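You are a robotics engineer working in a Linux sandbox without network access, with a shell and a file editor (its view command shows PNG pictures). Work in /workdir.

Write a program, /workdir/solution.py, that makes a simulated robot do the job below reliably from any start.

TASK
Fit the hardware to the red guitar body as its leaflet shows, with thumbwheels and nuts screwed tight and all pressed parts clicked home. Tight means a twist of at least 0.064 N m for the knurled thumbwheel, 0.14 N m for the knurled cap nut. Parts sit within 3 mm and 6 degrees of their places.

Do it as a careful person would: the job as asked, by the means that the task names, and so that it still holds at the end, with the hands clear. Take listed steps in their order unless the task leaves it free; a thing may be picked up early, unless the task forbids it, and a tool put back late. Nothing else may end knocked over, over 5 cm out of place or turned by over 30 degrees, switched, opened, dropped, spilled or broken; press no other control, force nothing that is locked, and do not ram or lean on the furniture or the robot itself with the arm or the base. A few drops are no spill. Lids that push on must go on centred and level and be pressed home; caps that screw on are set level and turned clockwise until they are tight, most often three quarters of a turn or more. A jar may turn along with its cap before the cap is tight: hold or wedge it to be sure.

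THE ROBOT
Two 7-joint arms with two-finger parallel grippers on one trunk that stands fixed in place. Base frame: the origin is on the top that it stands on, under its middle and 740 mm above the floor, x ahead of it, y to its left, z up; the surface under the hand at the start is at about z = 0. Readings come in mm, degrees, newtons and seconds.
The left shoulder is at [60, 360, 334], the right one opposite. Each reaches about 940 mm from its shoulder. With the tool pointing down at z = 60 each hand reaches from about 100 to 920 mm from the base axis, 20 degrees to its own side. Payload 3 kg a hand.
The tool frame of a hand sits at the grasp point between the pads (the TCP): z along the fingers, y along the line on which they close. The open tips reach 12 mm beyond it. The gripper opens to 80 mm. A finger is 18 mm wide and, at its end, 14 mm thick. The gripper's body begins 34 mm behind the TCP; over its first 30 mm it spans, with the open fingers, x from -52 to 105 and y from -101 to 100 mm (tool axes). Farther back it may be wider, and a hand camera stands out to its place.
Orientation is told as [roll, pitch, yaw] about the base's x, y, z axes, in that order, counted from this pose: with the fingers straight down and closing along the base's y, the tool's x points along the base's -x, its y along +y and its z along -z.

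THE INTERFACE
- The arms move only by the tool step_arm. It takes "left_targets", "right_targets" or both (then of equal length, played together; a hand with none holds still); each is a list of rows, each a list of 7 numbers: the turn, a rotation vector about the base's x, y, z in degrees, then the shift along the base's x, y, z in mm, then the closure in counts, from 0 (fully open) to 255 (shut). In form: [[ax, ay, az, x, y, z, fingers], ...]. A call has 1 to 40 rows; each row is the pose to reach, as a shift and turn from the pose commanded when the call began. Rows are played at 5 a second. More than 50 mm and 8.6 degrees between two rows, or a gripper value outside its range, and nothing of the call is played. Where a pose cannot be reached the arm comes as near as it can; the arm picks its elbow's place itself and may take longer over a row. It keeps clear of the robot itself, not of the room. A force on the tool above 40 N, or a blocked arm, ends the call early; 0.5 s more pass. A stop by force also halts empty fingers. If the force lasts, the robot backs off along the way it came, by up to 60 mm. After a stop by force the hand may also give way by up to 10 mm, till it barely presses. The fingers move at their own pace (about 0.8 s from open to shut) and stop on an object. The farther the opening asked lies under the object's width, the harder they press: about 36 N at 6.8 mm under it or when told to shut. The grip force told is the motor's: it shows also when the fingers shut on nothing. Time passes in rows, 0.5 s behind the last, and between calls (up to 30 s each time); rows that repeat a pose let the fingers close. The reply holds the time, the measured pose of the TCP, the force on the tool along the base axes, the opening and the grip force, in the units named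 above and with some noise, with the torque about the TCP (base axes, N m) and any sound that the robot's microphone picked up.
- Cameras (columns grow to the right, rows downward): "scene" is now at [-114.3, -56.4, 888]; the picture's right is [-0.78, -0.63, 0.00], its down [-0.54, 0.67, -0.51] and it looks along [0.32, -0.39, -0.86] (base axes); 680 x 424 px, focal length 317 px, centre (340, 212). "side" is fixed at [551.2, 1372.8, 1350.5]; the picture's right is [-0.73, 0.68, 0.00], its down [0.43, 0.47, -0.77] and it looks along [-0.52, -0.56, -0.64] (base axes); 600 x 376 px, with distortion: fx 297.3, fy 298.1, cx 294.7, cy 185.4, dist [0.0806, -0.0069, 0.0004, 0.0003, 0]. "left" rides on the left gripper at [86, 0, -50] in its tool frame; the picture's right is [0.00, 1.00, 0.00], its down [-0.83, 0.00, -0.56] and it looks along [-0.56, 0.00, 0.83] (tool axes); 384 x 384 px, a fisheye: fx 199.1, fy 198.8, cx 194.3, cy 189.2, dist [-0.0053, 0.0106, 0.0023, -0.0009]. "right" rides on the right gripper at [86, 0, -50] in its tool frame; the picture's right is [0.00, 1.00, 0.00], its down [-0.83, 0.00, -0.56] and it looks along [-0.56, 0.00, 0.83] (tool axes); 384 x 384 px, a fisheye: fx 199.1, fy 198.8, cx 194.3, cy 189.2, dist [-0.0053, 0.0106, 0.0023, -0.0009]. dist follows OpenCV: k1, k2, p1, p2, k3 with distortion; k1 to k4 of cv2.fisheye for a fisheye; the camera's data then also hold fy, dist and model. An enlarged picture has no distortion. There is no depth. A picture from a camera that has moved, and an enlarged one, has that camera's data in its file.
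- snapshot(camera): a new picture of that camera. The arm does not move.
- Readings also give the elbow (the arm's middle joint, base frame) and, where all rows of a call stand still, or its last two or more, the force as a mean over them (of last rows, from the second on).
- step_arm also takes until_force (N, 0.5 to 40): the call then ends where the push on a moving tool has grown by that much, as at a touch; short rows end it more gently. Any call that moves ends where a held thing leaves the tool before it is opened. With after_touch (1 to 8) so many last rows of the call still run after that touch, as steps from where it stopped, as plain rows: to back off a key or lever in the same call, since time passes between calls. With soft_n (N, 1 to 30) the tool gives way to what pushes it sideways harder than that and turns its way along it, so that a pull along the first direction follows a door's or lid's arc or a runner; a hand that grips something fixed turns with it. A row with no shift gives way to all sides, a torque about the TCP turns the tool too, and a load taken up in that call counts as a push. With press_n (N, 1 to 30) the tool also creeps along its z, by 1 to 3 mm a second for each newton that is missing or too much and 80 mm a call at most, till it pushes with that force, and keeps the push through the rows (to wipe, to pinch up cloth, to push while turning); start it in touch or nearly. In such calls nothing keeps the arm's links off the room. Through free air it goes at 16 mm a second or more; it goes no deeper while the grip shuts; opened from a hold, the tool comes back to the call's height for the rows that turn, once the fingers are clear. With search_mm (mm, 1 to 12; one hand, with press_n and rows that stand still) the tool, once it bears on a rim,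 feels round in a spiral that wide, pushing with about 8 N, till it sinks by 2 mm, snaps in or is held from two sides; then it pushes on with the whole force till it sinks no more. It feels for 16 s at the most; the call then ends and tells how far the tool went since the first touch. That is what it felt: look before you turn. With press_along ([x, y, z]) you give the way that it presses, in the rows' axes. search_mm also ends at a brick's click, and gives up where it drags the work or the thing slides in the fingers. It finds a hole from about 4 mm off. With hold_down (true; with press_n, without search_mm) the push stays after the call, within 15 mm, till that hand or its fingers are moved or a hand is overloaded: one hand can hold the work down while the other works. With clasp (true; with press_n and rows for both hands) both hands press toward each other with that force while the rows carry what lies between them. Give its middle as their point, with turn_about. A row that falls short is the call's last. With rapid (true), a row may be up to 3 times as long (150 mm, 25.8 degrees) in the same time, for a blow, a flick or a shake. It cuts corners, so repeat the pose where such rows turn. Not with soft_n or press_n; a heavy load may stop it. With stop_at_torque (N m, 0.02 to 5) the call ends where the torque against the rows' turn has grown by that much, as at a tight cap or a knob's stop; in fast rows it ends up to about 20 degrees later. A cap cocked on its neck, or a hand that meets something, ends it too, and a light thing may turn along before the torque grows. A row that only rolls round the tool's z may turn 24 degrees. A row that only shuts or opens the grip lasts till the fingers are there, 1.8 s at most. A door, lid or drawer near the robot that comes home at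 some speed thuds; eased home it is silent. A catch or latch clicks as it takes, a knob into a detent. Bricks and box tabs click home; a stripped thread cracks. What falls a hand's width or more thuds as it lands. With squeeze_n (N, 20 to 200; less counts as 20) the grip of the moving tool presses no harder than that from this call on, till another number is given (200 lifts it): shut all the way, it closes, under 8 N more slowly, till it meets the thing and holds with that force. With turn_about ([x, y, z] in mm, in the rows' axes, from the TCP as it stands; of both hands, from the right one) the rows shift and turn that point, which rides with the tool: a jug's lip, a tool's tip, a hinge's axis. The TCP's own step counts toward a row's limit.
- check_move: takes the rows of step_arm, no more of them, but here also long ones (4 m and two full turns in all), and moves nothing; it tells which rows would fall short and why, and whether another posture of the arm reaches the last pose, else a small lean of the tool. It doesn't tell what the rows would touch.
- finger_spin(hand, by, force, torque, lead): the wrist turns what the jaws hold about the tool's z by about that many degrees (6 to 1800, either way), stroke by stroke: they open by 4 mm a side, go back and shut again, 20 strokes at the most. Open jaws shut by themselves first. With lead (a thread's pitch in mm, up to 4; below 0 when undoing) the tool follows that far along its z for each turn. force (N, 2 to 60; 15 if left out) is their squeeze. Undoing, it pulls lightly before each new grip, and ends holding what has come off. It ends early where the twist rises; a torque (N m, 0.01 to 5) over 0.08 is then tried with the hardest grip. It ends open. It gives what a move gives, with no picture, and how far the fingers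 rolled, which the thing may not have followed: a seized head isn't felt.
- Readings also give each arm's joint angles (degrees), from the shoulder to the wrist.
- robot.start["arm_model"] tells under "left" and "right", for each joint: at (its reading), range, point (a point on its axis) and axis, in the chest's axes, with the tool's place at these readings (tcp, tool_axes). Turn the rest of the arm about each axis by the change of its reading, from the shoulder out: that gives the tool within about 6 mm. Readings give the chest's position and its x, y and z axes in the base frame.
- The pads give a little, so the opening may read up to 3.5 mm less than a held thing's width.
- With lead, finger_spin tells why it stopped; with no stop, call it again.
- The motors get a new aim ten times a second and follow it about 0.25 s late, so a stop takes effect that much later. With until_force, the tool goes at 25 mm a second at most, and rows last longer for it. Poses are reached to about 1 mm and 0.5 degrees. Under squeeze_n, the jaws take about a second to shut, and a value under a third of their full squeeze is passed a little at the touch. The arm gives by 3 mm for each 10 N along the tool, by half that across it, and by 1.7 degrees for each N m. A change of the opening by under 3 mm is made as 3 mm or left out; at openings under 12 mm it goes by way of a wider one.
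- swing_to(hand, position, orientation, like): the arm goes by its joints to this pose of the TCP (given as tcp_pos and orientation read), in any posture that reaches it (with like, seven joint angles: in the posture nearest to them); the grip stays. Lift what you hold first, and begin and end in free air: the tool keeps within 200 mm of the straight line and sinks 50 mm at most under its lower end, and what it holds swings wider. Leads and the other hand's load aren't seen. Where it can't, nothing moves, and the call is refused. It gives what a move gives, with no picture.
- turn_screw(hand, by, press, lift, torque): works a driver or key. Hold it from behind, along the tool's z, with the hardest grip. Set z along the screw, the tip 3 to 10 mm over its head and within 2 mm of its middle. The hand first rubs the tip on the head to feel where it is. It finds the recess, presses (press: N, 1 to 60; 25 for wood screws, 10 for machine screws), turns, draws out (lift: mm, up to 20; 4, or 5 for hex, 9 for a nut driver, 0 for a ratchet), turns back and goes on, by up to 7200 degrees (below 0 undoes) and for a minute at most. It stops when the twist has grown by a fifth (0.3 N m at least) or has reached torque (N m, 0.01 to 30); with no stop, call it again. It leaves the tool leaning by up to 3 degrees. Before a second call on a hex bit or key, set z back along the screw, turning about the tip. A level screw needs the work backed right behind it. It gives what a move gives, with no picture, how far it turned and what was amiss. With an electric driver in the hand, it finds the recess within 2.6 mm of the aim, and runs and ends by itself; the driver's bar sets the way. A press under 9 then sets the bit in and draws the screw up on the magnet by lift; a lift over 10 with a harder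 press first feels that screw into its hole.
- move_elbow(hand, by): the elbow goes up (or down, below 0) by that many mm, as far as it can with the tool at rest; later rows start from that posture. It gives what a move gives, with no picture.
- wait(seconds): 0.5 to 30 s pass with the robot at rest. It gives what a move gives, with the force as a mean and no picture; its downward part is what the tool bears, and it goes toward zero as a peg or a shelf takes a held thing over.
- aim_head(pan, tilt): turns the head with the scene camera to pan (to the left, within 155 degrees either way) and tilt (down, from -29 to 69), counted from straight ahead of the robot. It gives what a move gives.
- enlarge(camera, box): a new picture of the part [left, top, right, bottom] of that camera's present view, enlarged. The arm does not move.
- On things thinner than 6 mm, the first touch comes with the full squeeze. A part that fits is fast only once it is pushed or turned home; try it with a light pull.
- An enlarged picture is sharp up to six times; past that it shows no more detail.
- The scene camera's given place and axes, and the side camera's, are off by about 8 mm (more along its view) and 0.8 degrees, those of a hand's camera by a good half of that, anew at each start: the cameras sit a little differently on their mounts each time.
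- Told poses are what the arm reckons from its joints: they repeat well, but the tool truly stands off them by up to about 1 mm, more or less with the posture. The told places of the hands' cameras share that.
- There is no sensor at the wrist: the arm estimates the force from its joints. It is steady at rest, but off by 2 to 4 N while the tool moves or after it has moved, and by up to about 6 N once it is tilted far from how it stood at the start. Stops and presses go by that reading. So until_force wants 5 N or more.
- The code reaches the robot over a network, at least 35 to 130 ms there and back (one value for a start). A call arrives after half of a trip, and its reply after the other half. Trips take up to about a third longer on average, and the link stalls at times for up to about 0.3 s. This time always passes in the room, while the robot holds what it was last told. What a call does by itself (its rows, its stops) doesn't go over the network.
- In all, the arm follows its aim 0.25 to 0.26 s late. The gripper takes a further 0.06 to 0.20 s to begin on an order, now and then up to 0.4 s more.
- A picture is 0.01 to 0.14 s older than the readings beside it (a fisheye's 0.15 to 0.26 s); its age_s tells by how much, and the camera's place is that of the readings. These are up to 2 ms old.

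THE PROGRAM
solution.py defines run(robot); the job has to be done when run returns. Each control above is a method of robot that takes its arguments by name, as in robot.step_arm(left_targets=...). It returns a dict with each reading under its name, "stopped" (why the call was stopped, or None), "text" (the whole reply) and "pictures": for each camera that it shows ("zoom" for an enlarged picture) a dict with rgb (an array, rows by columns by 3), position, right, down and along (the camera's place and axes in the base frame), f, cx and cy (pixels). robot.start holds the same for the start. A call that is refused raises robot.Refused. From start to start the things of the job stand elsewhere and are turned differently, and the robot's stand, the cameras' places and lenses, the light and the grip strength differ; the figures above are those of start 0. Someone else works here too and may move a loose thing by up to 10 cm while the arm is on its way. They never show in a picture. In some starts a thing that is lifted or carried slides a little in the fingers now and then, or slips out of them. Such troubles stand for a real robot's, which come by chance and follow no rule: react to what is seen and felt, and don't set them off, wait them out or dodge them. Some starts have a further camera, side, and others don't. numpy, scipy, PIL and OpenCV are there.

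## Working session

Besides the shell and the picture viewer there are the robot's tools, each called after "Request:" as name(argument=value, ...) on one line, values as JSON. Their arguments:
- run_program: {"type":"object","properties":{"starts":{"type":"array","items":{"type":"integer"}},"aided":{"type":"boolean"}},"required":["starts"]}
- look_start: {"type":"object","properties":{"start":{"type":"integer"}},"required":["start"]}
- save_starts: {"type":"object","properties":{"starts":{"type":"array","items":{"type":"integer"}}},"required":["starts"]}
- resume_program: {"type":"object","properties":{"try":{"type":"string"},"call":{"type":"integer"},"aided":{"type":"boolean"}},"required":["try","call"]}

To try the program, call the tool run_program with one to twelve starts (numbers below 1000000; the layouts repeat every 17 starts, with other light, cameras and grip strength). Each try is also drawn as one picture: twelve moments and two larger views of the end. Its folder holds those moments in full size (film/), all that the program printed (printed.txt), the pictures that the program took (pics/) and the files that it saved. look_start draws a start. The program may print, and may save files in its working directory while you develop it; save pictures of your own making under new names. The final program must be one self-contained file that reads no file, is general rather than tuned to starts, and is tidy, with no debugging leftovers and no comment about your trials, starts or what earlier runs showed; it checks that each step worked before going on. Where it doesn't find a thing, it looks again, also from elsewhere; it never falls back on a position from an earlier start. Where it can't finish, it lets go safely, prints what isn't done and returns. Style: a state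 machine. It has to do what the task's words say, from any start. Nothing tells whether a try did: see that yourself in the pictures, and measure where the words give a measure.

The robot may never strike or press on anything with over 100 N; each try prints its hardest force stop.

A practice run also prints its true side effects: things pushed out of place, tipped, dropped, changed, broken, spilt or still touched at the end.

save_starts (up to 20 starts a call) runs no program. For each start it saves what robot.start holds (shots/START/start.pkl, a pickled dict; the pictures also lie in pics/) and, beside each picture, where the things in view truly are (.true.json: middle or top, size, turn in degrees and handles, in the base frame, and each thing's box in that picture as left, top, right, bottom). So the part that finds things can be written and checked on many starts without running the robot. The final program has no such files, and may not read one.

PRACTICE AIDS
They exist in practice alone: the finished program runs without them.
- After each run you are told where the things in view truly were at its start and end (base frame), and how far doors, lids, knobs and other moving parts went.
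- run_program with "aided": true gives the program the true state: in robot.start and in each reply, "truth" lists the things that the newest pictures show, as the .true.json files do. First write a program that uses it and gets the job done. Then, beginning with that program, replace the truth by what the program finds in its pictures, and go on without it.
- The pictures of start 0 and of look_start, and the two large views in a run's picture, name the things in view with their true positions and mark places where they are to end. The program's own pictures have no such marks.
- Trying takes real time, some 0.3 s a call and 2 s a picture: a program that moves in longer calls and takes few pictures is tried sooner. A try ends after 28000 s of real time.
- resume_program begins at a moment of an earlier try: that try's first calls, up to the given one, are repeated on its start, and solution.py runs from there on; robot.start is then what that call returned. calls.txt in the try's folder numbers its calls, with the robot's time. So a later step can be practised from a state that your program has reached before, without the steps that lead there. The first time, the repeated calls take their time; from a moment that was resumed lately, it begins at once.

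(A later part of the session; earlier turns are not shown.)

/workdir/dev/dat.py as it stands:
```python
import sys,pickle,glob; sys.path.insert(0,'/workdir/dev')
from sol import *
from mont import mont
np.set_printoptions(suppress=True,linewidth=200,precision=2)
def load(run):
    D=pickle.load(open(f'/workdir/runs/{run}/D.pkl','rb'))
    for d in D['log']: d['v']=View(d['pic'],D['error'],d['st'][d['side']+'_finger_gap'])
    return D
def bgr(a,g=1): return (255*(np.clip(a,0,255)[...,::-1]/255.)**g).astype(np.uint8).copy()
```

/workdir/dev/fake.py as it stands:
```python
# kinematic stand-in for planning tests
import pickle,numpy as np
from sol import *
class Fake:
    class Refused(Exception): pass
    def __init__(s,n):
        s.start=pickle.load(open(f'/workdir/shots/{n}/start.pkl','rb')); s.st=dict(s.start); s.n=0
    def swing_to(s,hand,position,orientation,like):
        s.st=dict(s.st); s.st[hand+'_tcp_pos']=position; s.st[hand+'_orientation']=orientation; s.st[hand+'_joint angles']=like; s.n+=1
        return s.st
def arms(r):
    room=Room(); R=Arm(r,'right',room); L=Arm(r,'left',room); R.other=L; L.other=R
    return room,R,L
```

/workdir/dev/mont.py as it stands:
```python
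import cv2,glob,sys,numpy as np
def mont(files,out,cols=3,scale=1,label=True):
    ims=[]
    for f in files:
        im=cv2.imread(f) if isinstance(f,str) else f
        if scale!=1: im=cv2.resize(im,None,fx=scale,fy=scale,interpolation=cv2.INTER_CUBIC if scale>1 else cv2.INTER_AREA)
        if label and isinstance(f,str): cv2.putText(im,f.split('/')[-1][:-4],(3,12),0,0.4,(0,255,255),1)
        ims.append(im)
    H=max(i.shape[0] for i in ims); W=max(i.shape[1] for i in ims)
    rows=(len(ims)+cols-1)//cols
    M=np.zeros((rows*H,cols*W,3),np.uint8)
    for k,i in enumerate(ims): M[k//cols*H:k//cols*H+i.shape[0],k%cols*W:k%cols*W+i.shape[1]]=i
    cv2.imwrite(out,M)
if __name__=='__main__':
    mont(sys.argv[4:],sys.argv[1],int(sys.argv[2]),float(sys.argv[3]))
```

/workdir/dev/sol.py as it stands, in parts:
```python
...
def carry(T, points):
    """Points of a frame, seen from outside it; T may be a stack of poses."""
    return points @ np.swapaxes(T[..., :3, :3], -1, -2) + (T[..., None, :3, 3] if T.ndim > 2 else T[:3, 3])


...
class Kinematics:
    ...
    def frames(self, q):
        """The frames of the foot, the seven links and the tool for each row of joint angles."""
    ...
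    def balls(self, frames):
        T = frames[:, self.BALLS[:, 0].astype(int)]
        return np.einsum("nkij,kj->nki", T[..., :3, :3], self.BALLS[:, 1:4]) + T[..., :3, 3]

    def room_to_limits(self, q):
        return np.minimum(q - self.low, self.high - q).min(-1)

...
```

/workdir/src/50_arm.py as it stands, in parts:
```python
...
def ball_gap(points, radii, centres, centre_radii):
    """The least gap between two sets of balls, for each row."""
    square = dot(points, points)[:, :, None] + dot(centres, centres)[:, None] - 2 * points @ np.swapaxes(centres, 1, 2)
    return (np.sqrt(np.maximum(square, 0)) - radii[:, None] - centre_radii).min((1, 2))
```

Request:
run_program(starts=[2,5,6])

```text
start 2: the program ran to its end; ended at 131 s after 73 calls; force stops 0; side effects: none; picture: runs/017_start2/film.png
truly, at the start (base frame, mm): gold pickup middle [203.0, 67.0, 10.0], turned 9.0 degrees; black pickup middle [144.0, -94.0, 10.0], turned 173.0 degrees; preamp battery middle [132.0, 50.0, 9.0], turned -137.0 degrees; guitar bridge middle [115.0, -474.0, 8.0], turned 150.0 degrees; gold tailpiece middle [304.0, -390.0, 7.0], turned 97.0 degrees; cream pickup ring middle [387.0, 212.0, 18.0], turned -88.0 degrees; cream pickup ring middle [389.0, 128.0, 18.0], turned -88.0 degrees; white pickguard middle [484.0, 175.0, 16.0], turned -88.0 degrees; four-pot control panel middle [321.0, -540.0, 15.0], turned -178.0 degrees; black control knob middle [221.0, -304.0, 9.0], turned 152.0 degrees; black control knob middle [565.0, -516.0, 9.0], turned -4.0 degrees; black control knob middle [505.0, -306.0, 9.0], turned 44.0 degrees; black control knob middle [556.0, -463.0, 9.0], turned 38.0 degrees; toggle switch middle [115.0, -248.0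, 19.0], turned -108.0 degrees; orange switch cap middle [492.0, -489.0, 31.0], turned -77.0 degrees; gold output jack middle [256.0, -444.0, 13.0], turned -15.0 degrees
truly, at the end (base frame, mm): gold pickup middle [203.0, 67.0, 10.0], turned 9.0 degrees; black pickup middle [144.0, -94.0, 10.0], turned 173.0 degrees; preamp battery middle [132.0, 50.0, 9.0], turned -137.0 degrees; guitar bridge middle [115.0, -474.0, 8.0], turned 150.0 degrees; gold tailpiece middle [304.0, -390.0, 7.0], turned 97.0 degrees; cream pickup ring middle [387.0, 212.0, 18.0], turned -88.0 degrees; cream pickup ring middle [389.0, 128.0, 18.0], turned -88.0 degrees; white pickguard middle [484.0, 175.0, 16.0], turned -88.0 degrees; four-pot control panel middle [321.0, -540.0, 15.0], turned -178.0 degrees; black control knob middle [221.0, -304.0, 9.0], turned 152.0 degrees; black control knob middle [565.0, -516.0, 9.0], turned -4.0 degrees; black control knob middle [556.0, -463.0, 9.0], turned 38.0 degrees; toggle switch middle [115.0, -248.0, 19.0], turned -108.0 degrees; orange switch cap middle [492.0, -489.0, 31.0], turned -77.0 degrees; knurled thumbwheel middle [399.0, -418.0, 4.0], turned 13.0 degrees; knurled cap nut middle [403.0, 368.0, 8.0], turned -33.0 degrees
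48 2

start 5: the program ran to its end; ended at 205 s after 115 calls; force stops 0; side effects: none; picture: runs/017_start5/film.png
truly, at the start (base frame, mm): gold pickup middle [153.0, 92.0, 10.0], turned -156.0 degrees; black pickup middle [403.0, 199.0, 10.0], turned -14.0 degrees; preamp battery middle [177.0, -64.0, 9.0], turned 112.0 degrees; guitar bridge middle [213.0, -434.0, 8.0], turned 180.0 degrees; gold tailpiece middle [186.0, -603.0, 7.0], turned 102.0 degrees; cream pickup ring middle [345.0, 48.0, 18.0], turned -99.0 degrees; cream pickup ring middle [332.0, -35.0, 18.0], turned -99.0 degrees; white pickguard middle [434.0, -7.0, 16.0], turned -99.0 degrees; four-pot control panel middle [298.0, -666.0, 15.0], turned 5.0 degrees; black control knob middle [505.0, -578.0, 9.0], turned 64.0 degrees; black control knob middle [255.0, -477.0, 9.0], turned -66.0 degrees; black control knob middle [346.0, -564.0, 9.0], turned -165.0 degrees; black control knob middle [313.0, -519.0, 9.0], turned -145.0 degrees; toggle switch middle [599.0, -600.0, 19.0], turned -151.0 degrees; gold output jack middle [537.0, -682.0, 13.0], turned -108.0 degrees; knurled thumbwheel middle [521.0, -536.0, 4.0], turned 100.0 degrees
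truly, at the end (base frame, mm): gold pickup middle [153.0, 92.0, 10.0], turned -156.0 degrees; black pickup middle [403.0, 199.0, 10.0], turned -14.0 degrees; preamp battery middle [177.0, -64.0, 9.0], turned 112.0 degrees; guitar bridge middle [213.0, -434.0, 8.0], turned 180.0 degrees; gold tailpiece middle [186.0, -603.0, 7.0], turned 102.0 degrees; cream pickup ring middle [345.0, 48.0, 18.0], turned -99.0 degrees; cream pickup ring middle [332.0, -35.0, 18.0], turned -99.0 degrees; white pickguard middle [434.0, -7.0, 16.0], turned -99.0 degrees; four-pot control panel middle [298.0, -666.0, 15.0], turned 5.0 degrees; black control knob middle [505.0, -578.0, 9.0], turned 64.0 degrees; black control knob middle [255.0, -477.0, 9.0], turned -66.0 degrees; black control knob middle [346.0, -564.0, 9.0], turned -165.0 degrees; black control knob middle [313.0, -519.0, 9.0], turned -145.0 degrees; toggle switch middle [599.0, -600.0, 19.0], turned -151.0 degrees; orange switch cap middle [449.0, -626.0, 31.0], turned -89.0 degrees; gold output jack middle [537.0, -682.0, 13.0], turned -108.0 degrees
88 7

start 6: the program ran to its end; ended at 183 s after 97 calls; force stops 0; side effects: none; picture: runs/017_start6/film.png
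truly, at the start (base frame, mm): gold pickup middle [160.0, -240.0, 10.0], turned 12.0 degrees; black pickup middle [106.0, -115.0, 10.0], turned -39.0 degrees; preamp battery middle [180.0, 88.0, 9.0], turned -23.0 degrees; guitar bridge middle [237.0, -523.0, 8.0], turned 146.0 degrees; gold tailpiece middle [670.0, -636.0, 7.0], turned -20.0 degrees; cream pickup ring middle [435.0, 95.0, 18.0], turned -80.0 degrees; cream pickup ring middle [449.0, 12.0, 18.0], turned -80.0 degrees; white pickguard middle [536.0, 72.0, 16.0], turned -80.0 degrees; four-pot control panel middle [80.0, -591.0, 15.0], turned 171.0 degrees; black control knob middle [511.0, -666.0, 9.0], turned 134.0 degrees; black control knob middle [442.0, -501.0, 9.0], turned -86.0 degrees; black control knob middle [656.0, -528.0, 9.0], turned 133.0 degrees; black control knob middle [403.0, -581.0, 9.0], turned -104.0 degrees; toggle switch middle [315.0, -593.0, 19.0], turned 61.0 degrees; gold output jack middle [306.0, -682.0, 13.0], turned 164.0 degrees; knurled thumbwheel middle [370.0, -523.0, 4.0], turned -133.0 degrees
truly, at the end (base frame, mm): gold pickup middle [160.0, -240.0, 10.0], turned 12.0 degrees; black pickup middle [106.0, -115.0, 10.0], turned -39.0 degrees; preamp battery middle [180.0, 88.0, 9.0], turned -23.0 degrees; cream pickup ring middle [435.0, 95.0, 18.0], turned -80.0 degrees; cream pickup ring middle [449.0, 12.0, 18.0], turned -80.0 degrees; white pickguard middle [536.0, 72.0, 16.0], turned -80.0 degrees; black control knob middle [511.0, -666.0, 9.0], turned 134.0 degrees; black control knob middle [442.0, -501.0, 9.0], turned -86.0 degrees; black control knob middle [403.0, -581.0, 9.0], turned -104.0 degrees; knurled thumbwheel middle [370.0, -523.0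, 4.0], turned -133.0 degrees; knurled cap nut middle [503.0, -262.0, 8.0], turned -96.0 degrees; knurled cap nut middle [404.0, -103.0, 8.0], turned 59.0 degrees; ribbed parts board middle [486.0, 61.0, 7.0], turned -80.0 degrees; long gold pole piece middle [223.0, 234.0, 17.0], turned -90.0 degrees; pole piece holder middle [283.0, 255.0, 6.0], turned -90.0 degrees; brass baseplate middle [235.0, 578.0, 23.0], turned -90.0 degrees
71 6
```

```bash
cd /workdir && cat > dev/t5.py <<'E'
import sys; sys.path.insert(0,"/workdir/dev")
from dat import *
from fake import *
np.set_printoptions(precision=0)
r=Fake(2); room,R,L=arms(r); K=R.kinematics
def selfgap(q):
    f=K.frames(q); b=K.balls(f); link,rad=K.BALLS[:,[0,4]].T; hand=carry(f[:,-1],R.skin)
    return np.c_[ball_gap(hand,np.zeros(len(R.skin)),b[:,link<3],rad[link<3]),ball_gap(b[:,link>4],rad[link>4],b[:,link<3],rad[link<3])]
A=[l for n in(2,5,6) for l in pickle.load(open(f'runs/017_start{n}/sw.pkl','rb'))]
ok=[]
for q0,q,q1,good in A:
    q=np.array(q); g=selfgap(q)[0]; path=selfgap(q0+np.linspace(0,1,10)[:,None]*(q-q0)).min(0)
    if not good: print('REF',q0,q,'gap',g,'path',path,'slack',K.room_to_limits(q).round(1),K.frames(q)[0,-1,:3,3])
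    else: ok.append((*g,*path,K.room_to_limits(q),abs(q1-q).max(),*q))
ok=np.array(ok); print(len(ok)); 
for c in(0,1,4): print(ok[np.argsort(ok[:,c])[:7]])
print(ok[np.argsort(-ok[:,5])[:7]])
E
python3 dev/t5.py
```

```text
REF [ -33.   33.   78.  141.  -90.   34. -145.] [ -33.   67.   95.  162.  -78.   69. -167.] gap [146.  10.] path [146.  10.] slack 12.0 [132. -40. 140.]
REF [ -72.  -21.   73.  161.  -98.  -12. -103.] [ -59.  -24.   68.  166.  -45.    7. -121.] gap [175.  21.] path [151.   6.] slack 8.4 [ 448. -336.  158.]
REF [-42.  44.  99. 158. -26.  62. -17.] [-53.  64.  98. 166. -76.  66. -74.] gap [ 86. -10.] path [ 84. -10.] slack 7.6 [196. -88. 140.]
REF [-42.  44.  99. 158. -26.  62. -17.] [ -67.   72.   96.  167.  -80.   74. -134.] gap [150. -16.] path [ 93. -16.] slack 7.1 [ 256. -133.  140.]
REF [ 11. -26. -51. 161. -33.  42. -50.] [ 13. -55. -76. 172. -71.  58. -59.] gap [ 63. -25.] path [ 63. -25.] slack 2.3 [ 267. -545.  140.]
REF [-34.  48.  77. 131. -55.  39.  -8.] [-40.  63.  96. 162. -76.  66.  40.] gap [129.  11.] path [129.  11.] slack 11.9 [168. -50. 140.]
REF [  -3.  -46.  -47.  164.  -23.   42. -125.] [  -7.  -55.  -80.  167.  -72.   58. -140.] gap [151.  -9.] path [151.  -9.] slack 6.6 [ 170. -640.  140.]
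REF [ -56.   50.  116.  142. -118.   75.  -13.] [-56.  87.  93. 166. -86.  88.   4.] gap [111. -13.] path [111. -13.] slack 8.3 [ 223. -103.  140.]
REF [   4.  -40.  -39.  165.  -40.   51. -133.] [  12.  -75.  -83.  171.  -81.   76. -194.] gap [ 73. -38.] path [ 73. -38.] slack 2.7 [ 251. -557.  140.]
REF [ 65. -34. -66. 170. -54.  39.  80.] [ 98. -41. -70. 170. -60.  45.  28.] gap [101.   2.] path [101.   2.] slack 4.0 [ 270. -153.  141.]
REF [  -4.  -48.  -41.  171.  -38.   51. -145.] [   0.  -52.  -76.  171.  -69.   55. -134.] gap [137. -18.] path [137. -18.] slack 3.4 [ 219. -597.  140.]
REF [ 80. -36. -68. 170. -56.  41.  -1.] [117. -43. -69. 172. -62.  46.  94.] gap [76. -7.] path [76. -7.] slack 2.0 [ 177. -102.  140.]
REF [-20.  34.  95. 139. -29.  65. -88.] [-37.  78.  95. 167. -82.  79. -71.] gap [ 77. -19.] path [ 77. -19.] slack 6.8 [115. -68. 140.]
REF [-55.  22.  82. 145. -74.  31.  40.] [-56.  65.  97. 166. -77.  68.   7.] gap [124.  -8.] path [124.  -8.] slack 8.2 [215. -95. 140.]
REF [ -51.   51.   89.  157. -100.   45.   12.] [-42.  81.  94. 165. -84.  82.  55.] gap [113. -10.] path [113. -10.] slack 8.8 [156. -68. 140.]
192
[[   3.   47.    3.   47.    2.    4.   88.  -18.  -76.  158.  145.  -31.  -41.]
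 [   6.   51.    6.   51.    3.    4.   62.  -16.  -77.  157.  149.  -30.  -65.]
 [  19.   65.   19.   65.    3.    3. -111.  -13.   86.  154. -153.  -30.   46.]
 [  19.   56.   19.   34.    3.    1.  -15.  -14.   80.  156. -151.  -30.   82.]
 [  29.   48.   29.   48.    2.    2.  -84.  -17.   76.  158. -146.  -31.  -92.]
 [  30.   56.   30.   47.    3.    3.  -10.  -14.   81.  156. -152.  -30.   91.]
 [  31.   77.   31.   77.    3.    3.  -21.   10.   84.  151.  159.  -30.  -65.]]
[[ 119.    4.  119.    4.    5.    1.   13.  -40.  -72.  169.  -61.   45. -110.]
 [ 116.    5.   89.    5.    4.    3.   82.  -39.  -70.  170.  -59.   44.    1.]
 [  93.    7.   93.    7.    6.    4.   63.  -40.  -73.  168.  -61.   45.   94.]
 [ 100.    9.  100.    9.    4.    4.   67.  -37.  -69.  170.  -58.   42.   82.]
 [ 151.   15.   29.   15.   12.    2.  -71.  -20.   72.  162.  -96.  -12. -106.]
 [ 104.   18.  104.   18.    7.    2.   48.  -35.  -71.  167.  -56.   41.  -92.]
 [ 132.   18.  132.   18.   11.    2.   97.  -48.  -81.  163.  -67.   52. -185.]]
[[   3.   47.    3.   47.    2.    4.   88.  -18.  -76.  158.  145.  -31.  -41.]
 [ 160.   68.  156.   68.    2.    1.   11.  -19.  -27.  172.  -19.   26.  -38.]
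 [  29.   48.   29.   48.    2.    2.  -84.  -17.   76.  158. -146.  -31.  -92.]
 [ 135.   68.  135.   68.    2.    0.   12.  -18.  -25.  172.  -17.   26. -116.]
 [ 148.   68.  146.   68.    2.    1.   21.  -17.    1.  172.    0.   25.  -86.]
 [ 125.   68.  125.   68.    2.    1.  -24.  -20.   32.  172.   23.   27. -113.]
 [ 164.   69.  132.   49.    3.    3.  -13.  -40.   30.  171.   25.   44. -166.]]
[[ 126.   19.  126.   19.    6.   66.   18.  -79.  -57.  168.  -64.   13.  -91.]
 [ 317.  127.  238.  106.   28.   16.   -3.    1.    5.  146.   -6.   28. -132.]
 [ 142.  105.  142.   90.   18.   14.  -23.    2.   52.  156.  107.  -11.  -19.]
 [ 284.  120.  271.  120.   25.   12.   -3.    2.   12.  149.   -1.   28.  -34.]
 [ 179.  106.  179.   90.   18.   12.  -51.    2.   51.  156.  108.  -12.  -95.]
 [ 198.   98.  180.   98.   15.   11.   -6.   -2.   30.  159.   52.    7. -106.]
 [ 281.  105.  239.   68.   15.   10.   -2.   -3.   13.  156.    1.   27. -194.]]
```

```bash
cd /workdir && cat > dev/t5.py <<'E'
import sys; sys.path.insert(0,"/workdir/dev")
from dat import *
from fake import *
np.set_printoptions(precision=0)
r=Fake(2); room,R,L=arms(r); K=R.kinematics
def gaps(q):
    f=K.frames(q); b=K.balls(f)[0]; link,rad=K.BALLS[:,[0,4]].T
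    D=np.linalg.norm(b[:,None]-b[None],axis=2)-rad[:,None]-rad[None]; return D[19:,:12]
A=[l for n in(2,5,6) for l in pickle.load(open(f'runs/017_start{n}/sw.pkl','rb'))]
rows=[]
for q0,q,q1,good in A:
    D=gaps(np.array(q)); rows.append((D[:6].min(),good and abs(q1-q).max()<30,np.unravel_index(D[:6].argmin(),(6,12)),D.min(1),np.array(q)))
for m,g,ij,d,q in sorted(rows,key=lambda r:r[0])[:36]: print('ok ' if g else 'REF',int(ij[0])+19,int(ij[1]),d,q)
E
python3 dev/t5.py; sed -n 1,12p runs/016_start0/printed.txt | cut -c1-200;  sed -n 3,4p runs/016_start24/printed.txt | cut -c1-200
```

```text
REF 22 6 [ 69.  46.  -4. -38. -18.  16.  50.  73. 111. 104. 117.] [  12.  -75.  -83.  171.  -81.   76. -194.]
REF 22 6 [ 68.  48.   4. -25. -10.  19.  49.  76. 117. 111. 124.] [ 13. -55. -76. 172. -71.  58. -59.]
REF 22 7 [ 77.  43.   5. -19.  -1.  37.  72.  92. 128. 122. 135.] [-37.  78.  95. 167. -82.  79. -71.]
REF 22 6 [ 71.  52.  10. -18.  -4.  25.  55.  83. 123. 117. 130.] [   0.  -52.  -76.  171.  -69.   55. -134.]
REF 22 7 [ 77.  44.   7. -16.   2.  39.  73.  95. 131. 125. 137.] [ -67.   72.   96.  167.  -80.   74. -134.]
REF 22 7 [ 81.  48.  10. -13.   5.  44.  80.  99. 133. 128. 140.] [-56.  87.  93. 166. -86.  88.   4.]
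REF 22 7 [ 79.  47.  12. -10.   7.  43.  76.  99. 135. 130. 142.] [-53.  64.  98. 166. -76.  66. -74.]
REF 22 7 [ 82.  50.  13. -10.   8.  47.  82. 102. 137. 131. 143.] [-42.  81.  94. 165. -84.  82.  55.]
REF 22 6 [ 79.  60.  16.  -9.   6.  39.  71.  96. 134. 129. 141.] [  -7.  -55.  -80.  167.  -72.   58. -140.]
REF 22 7 [ 80.  48.  14.  -8.   8.  45.  79. 101. 137. 132. 144.] [-56.  65.  97. 166. -77.  68.   7.]
REF 22 6 [ 68.  53.  17.  -7.   3.  25.  51.  83. 126. 120. 132.] [117. -43. -69. 172. -62.  46.  94.]
REF 22 6 [ 72.  59.  24.   2.  12.  35.  61.  92. 135. 129. 141.] [ 98. -41. -70. 170. -60.  45.  28.]
ok  22 6 [ 75.  61.  26.   4.  14.  38.  65.  96. 138. 132. 144.] [  13.  -40.  -72.  169.  -61.   45. -110.]
ok  22 6 [ 73.  60.  27.   5.  14.  37.  62.  94. 137. 132. 143.] [ 82. -39. -70. 170. -59.  44.   1.]
ok  22 6 [ 77.  63.  28.   7.  17.  42.  69. 100. 142. 136. 148.] [ 63. -40. -73. 168. -61.  45.  94.]
ok  22 6 [ 74.  62.  30.   9.  17.  39.  64.  96. 140. 134. 146.] [ 67. -37. -69. 170. -58.  42.  82.]
REF 22 7 [ 91.  62.  29.  10.  27.  65. 100. 120. 155. 150. 161.] [ -33.   67.   95.  162.  -78.   69. -167.]
REF 22 7 [ 91.  62.  30.  11.  27.  65.  99. 120. 155. 150. 162.] [-40.  63.  96. 162. -76.  66.  40.]
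ok  22 7 [ 92.  65.  31.  15.  31.  70. 105.  88.  86. 101. 140.] [ -71.  -20.   72.  162.  -96.  -12. -106.]
ok  22 6 [ 79.  68.  37.  18.  26.  49.  74. 106. 149. 144. 155.] [ 48. -35. -71. 167. -56.  41. -92.]
ok  22 6 [ 91.  77.  37.  18.  32.  65.  97. 122. 160. 155. 166.] [  97.  -48.  -81.  163.  -67.   52. -185.]
REF 22 6 [ 77.  71.  38.  19.  27.  53.  79. 104. 139. 146. 173.] [ 18. -79. -57. 168. -64.  13. -91.]
REF 22 7 [ 82.  59.  40.  21.  31.  58.  86. 107. 139. 149. 180.] [ -59.  -24.   68.  166.  -45.    7. -121.]
ok  22 6 [ 99.  87.  42.  25.  42.  82. 117. 105. 106. 124. 163.] [  48.   -8.  -87.  159. -102.    4.   -5.]
ok  22 6 [ 85.  76.  47.  30.  39.  62.  87. 119. 162. 157. 168.] [  14.  -32.  -73.  165.  -54.   39. -185.]
ok  22 7 [104.  79.  49.  35.  52.  92. 128. 130. 145. 160. 195.] [ -51.   53.   89.  157. -100.   47.   12.]
ok  22 6 [ 92.  85.  54.  40.  50.  75. 102. 133. 174. 170. 180.] [  8. -33. -78. 162. -55.  40.  67.]
ok  22 7 [ 96.  79.  50.  42.  56.  93. 126. 103.  92. 107. 144.] [ -15.  -14.   54.  160. -101.  -12.   37.]
ok  22 7 [ 85.  75.  56.  48.  60.  97. 130. 143. 166. 178. 209.] [-15. -14.  27. 165. -50.   7.  -8.]
ok  22 7 [100.  85.  57.  49.  65. 102. 135. 113. 102. 117. 154.] [ -29.  -12.   55.  158. -100.  -11.   79.]
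ok  22 6 [111. 107.  66.  53.  71. 112. 148. 135. 134. 151. 188.] [  59.   10.  -75.  154. -100.  -11. -106.]
ok  22 7 [ 94.  82.  59.  56.  72. 114. 150. 135. 133. 147. 181.] [ -1.  -8.  28. 161. -79. -25. -28.]
ok  22 6 [ 93.  92.  69.  57.  65.  85. 108. 143. 188. 178. 180.] [  54.  -37.  -66.  162.  -50.   47. -117.]
ok  22 7 [104.  90.  64.  57.  73. 110. 143. 120. 108. 124. 160.] [ -49.  -11.   56.  157. -102.  -11.  -35.]
ok  22 7 [106.  92.  66.  60.  76. 114. 147. 125. 114. 130. 166.] [ -75.  -12.   58.  156. -100.  -12.    5.]
ok  22 7 [ 94.  88.  72.  66.  79. 115. 147. 161. 186. 198. 228.] [-47. -11.  30. 161. -49.   7.  67.]
rough [ 375.63 -496.16   50.  ] 0.3108492263921551 1.0
guitar [ 379.38 -496.63   50.  ] -0.09 [ 2.26  4.32  0.55 -0.49  0.67  0.26 -0.    0.07  0.  ] 0.97
PICK black pickup [ 213. -177.    0.]
   choose (np.float64(271.2531254530054), np.int64(6), array([ -45.  ,  -10.58,   87.61,  153.17, -157.83,  -29.1 ,  -23.  ]), np.float64(57.733341217041016))
   seen [-0.22 -0.36 -0.    0.   -0.    0.26] 0.98
   seen [-0.03 -0.16  0.14 -0.    0.   -0.04] 0.87
   down tcp [ 219.6 -169.6   24.5] F [ 0.6 -0.5  0.3] gap 46.0 grip 0.1 [-0.35  0.16  0.5   0.1   0.3   0.12] | right joints allow a turn about the tool's z of: [210.0, -160.0]
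   shut tcp [ 219.7 -169.6   24.8] F [ 0.5 -0.3  0.5] gap 37.4 grip 35.5  | right joints allow a turn about the tool's z of: [210.0, -160.0]
   up tcp [ 219.8 -170.1  140. ] F [ 0.4  0.  -1.4] gap 37.4 grip 36.1  | right joints allow a turn about the tool's z of: [160.0, -190.0]
   in hand [-0.83  0.33  0.14 -0.09  0.33 -0.01] [-10.47   0.37  24.51] 0.85
   choose (np.float64(284.477389090119), np.int64(0), array([-23.13, -14.55,  -0.91, 167.36,  -0.86,  27.1 , -23.  ]), np.float64(2.634905353792341))
Traceback (most recent call last):
PICK battery [ 306. -136.    0.]
   choose (np.float64(105.06326785462755), np.int64(0), array([ 41.54, -13.23,   0.9 , 168.29,   0.49,  24.94,  19.  ]), np.float64(21.0))
```

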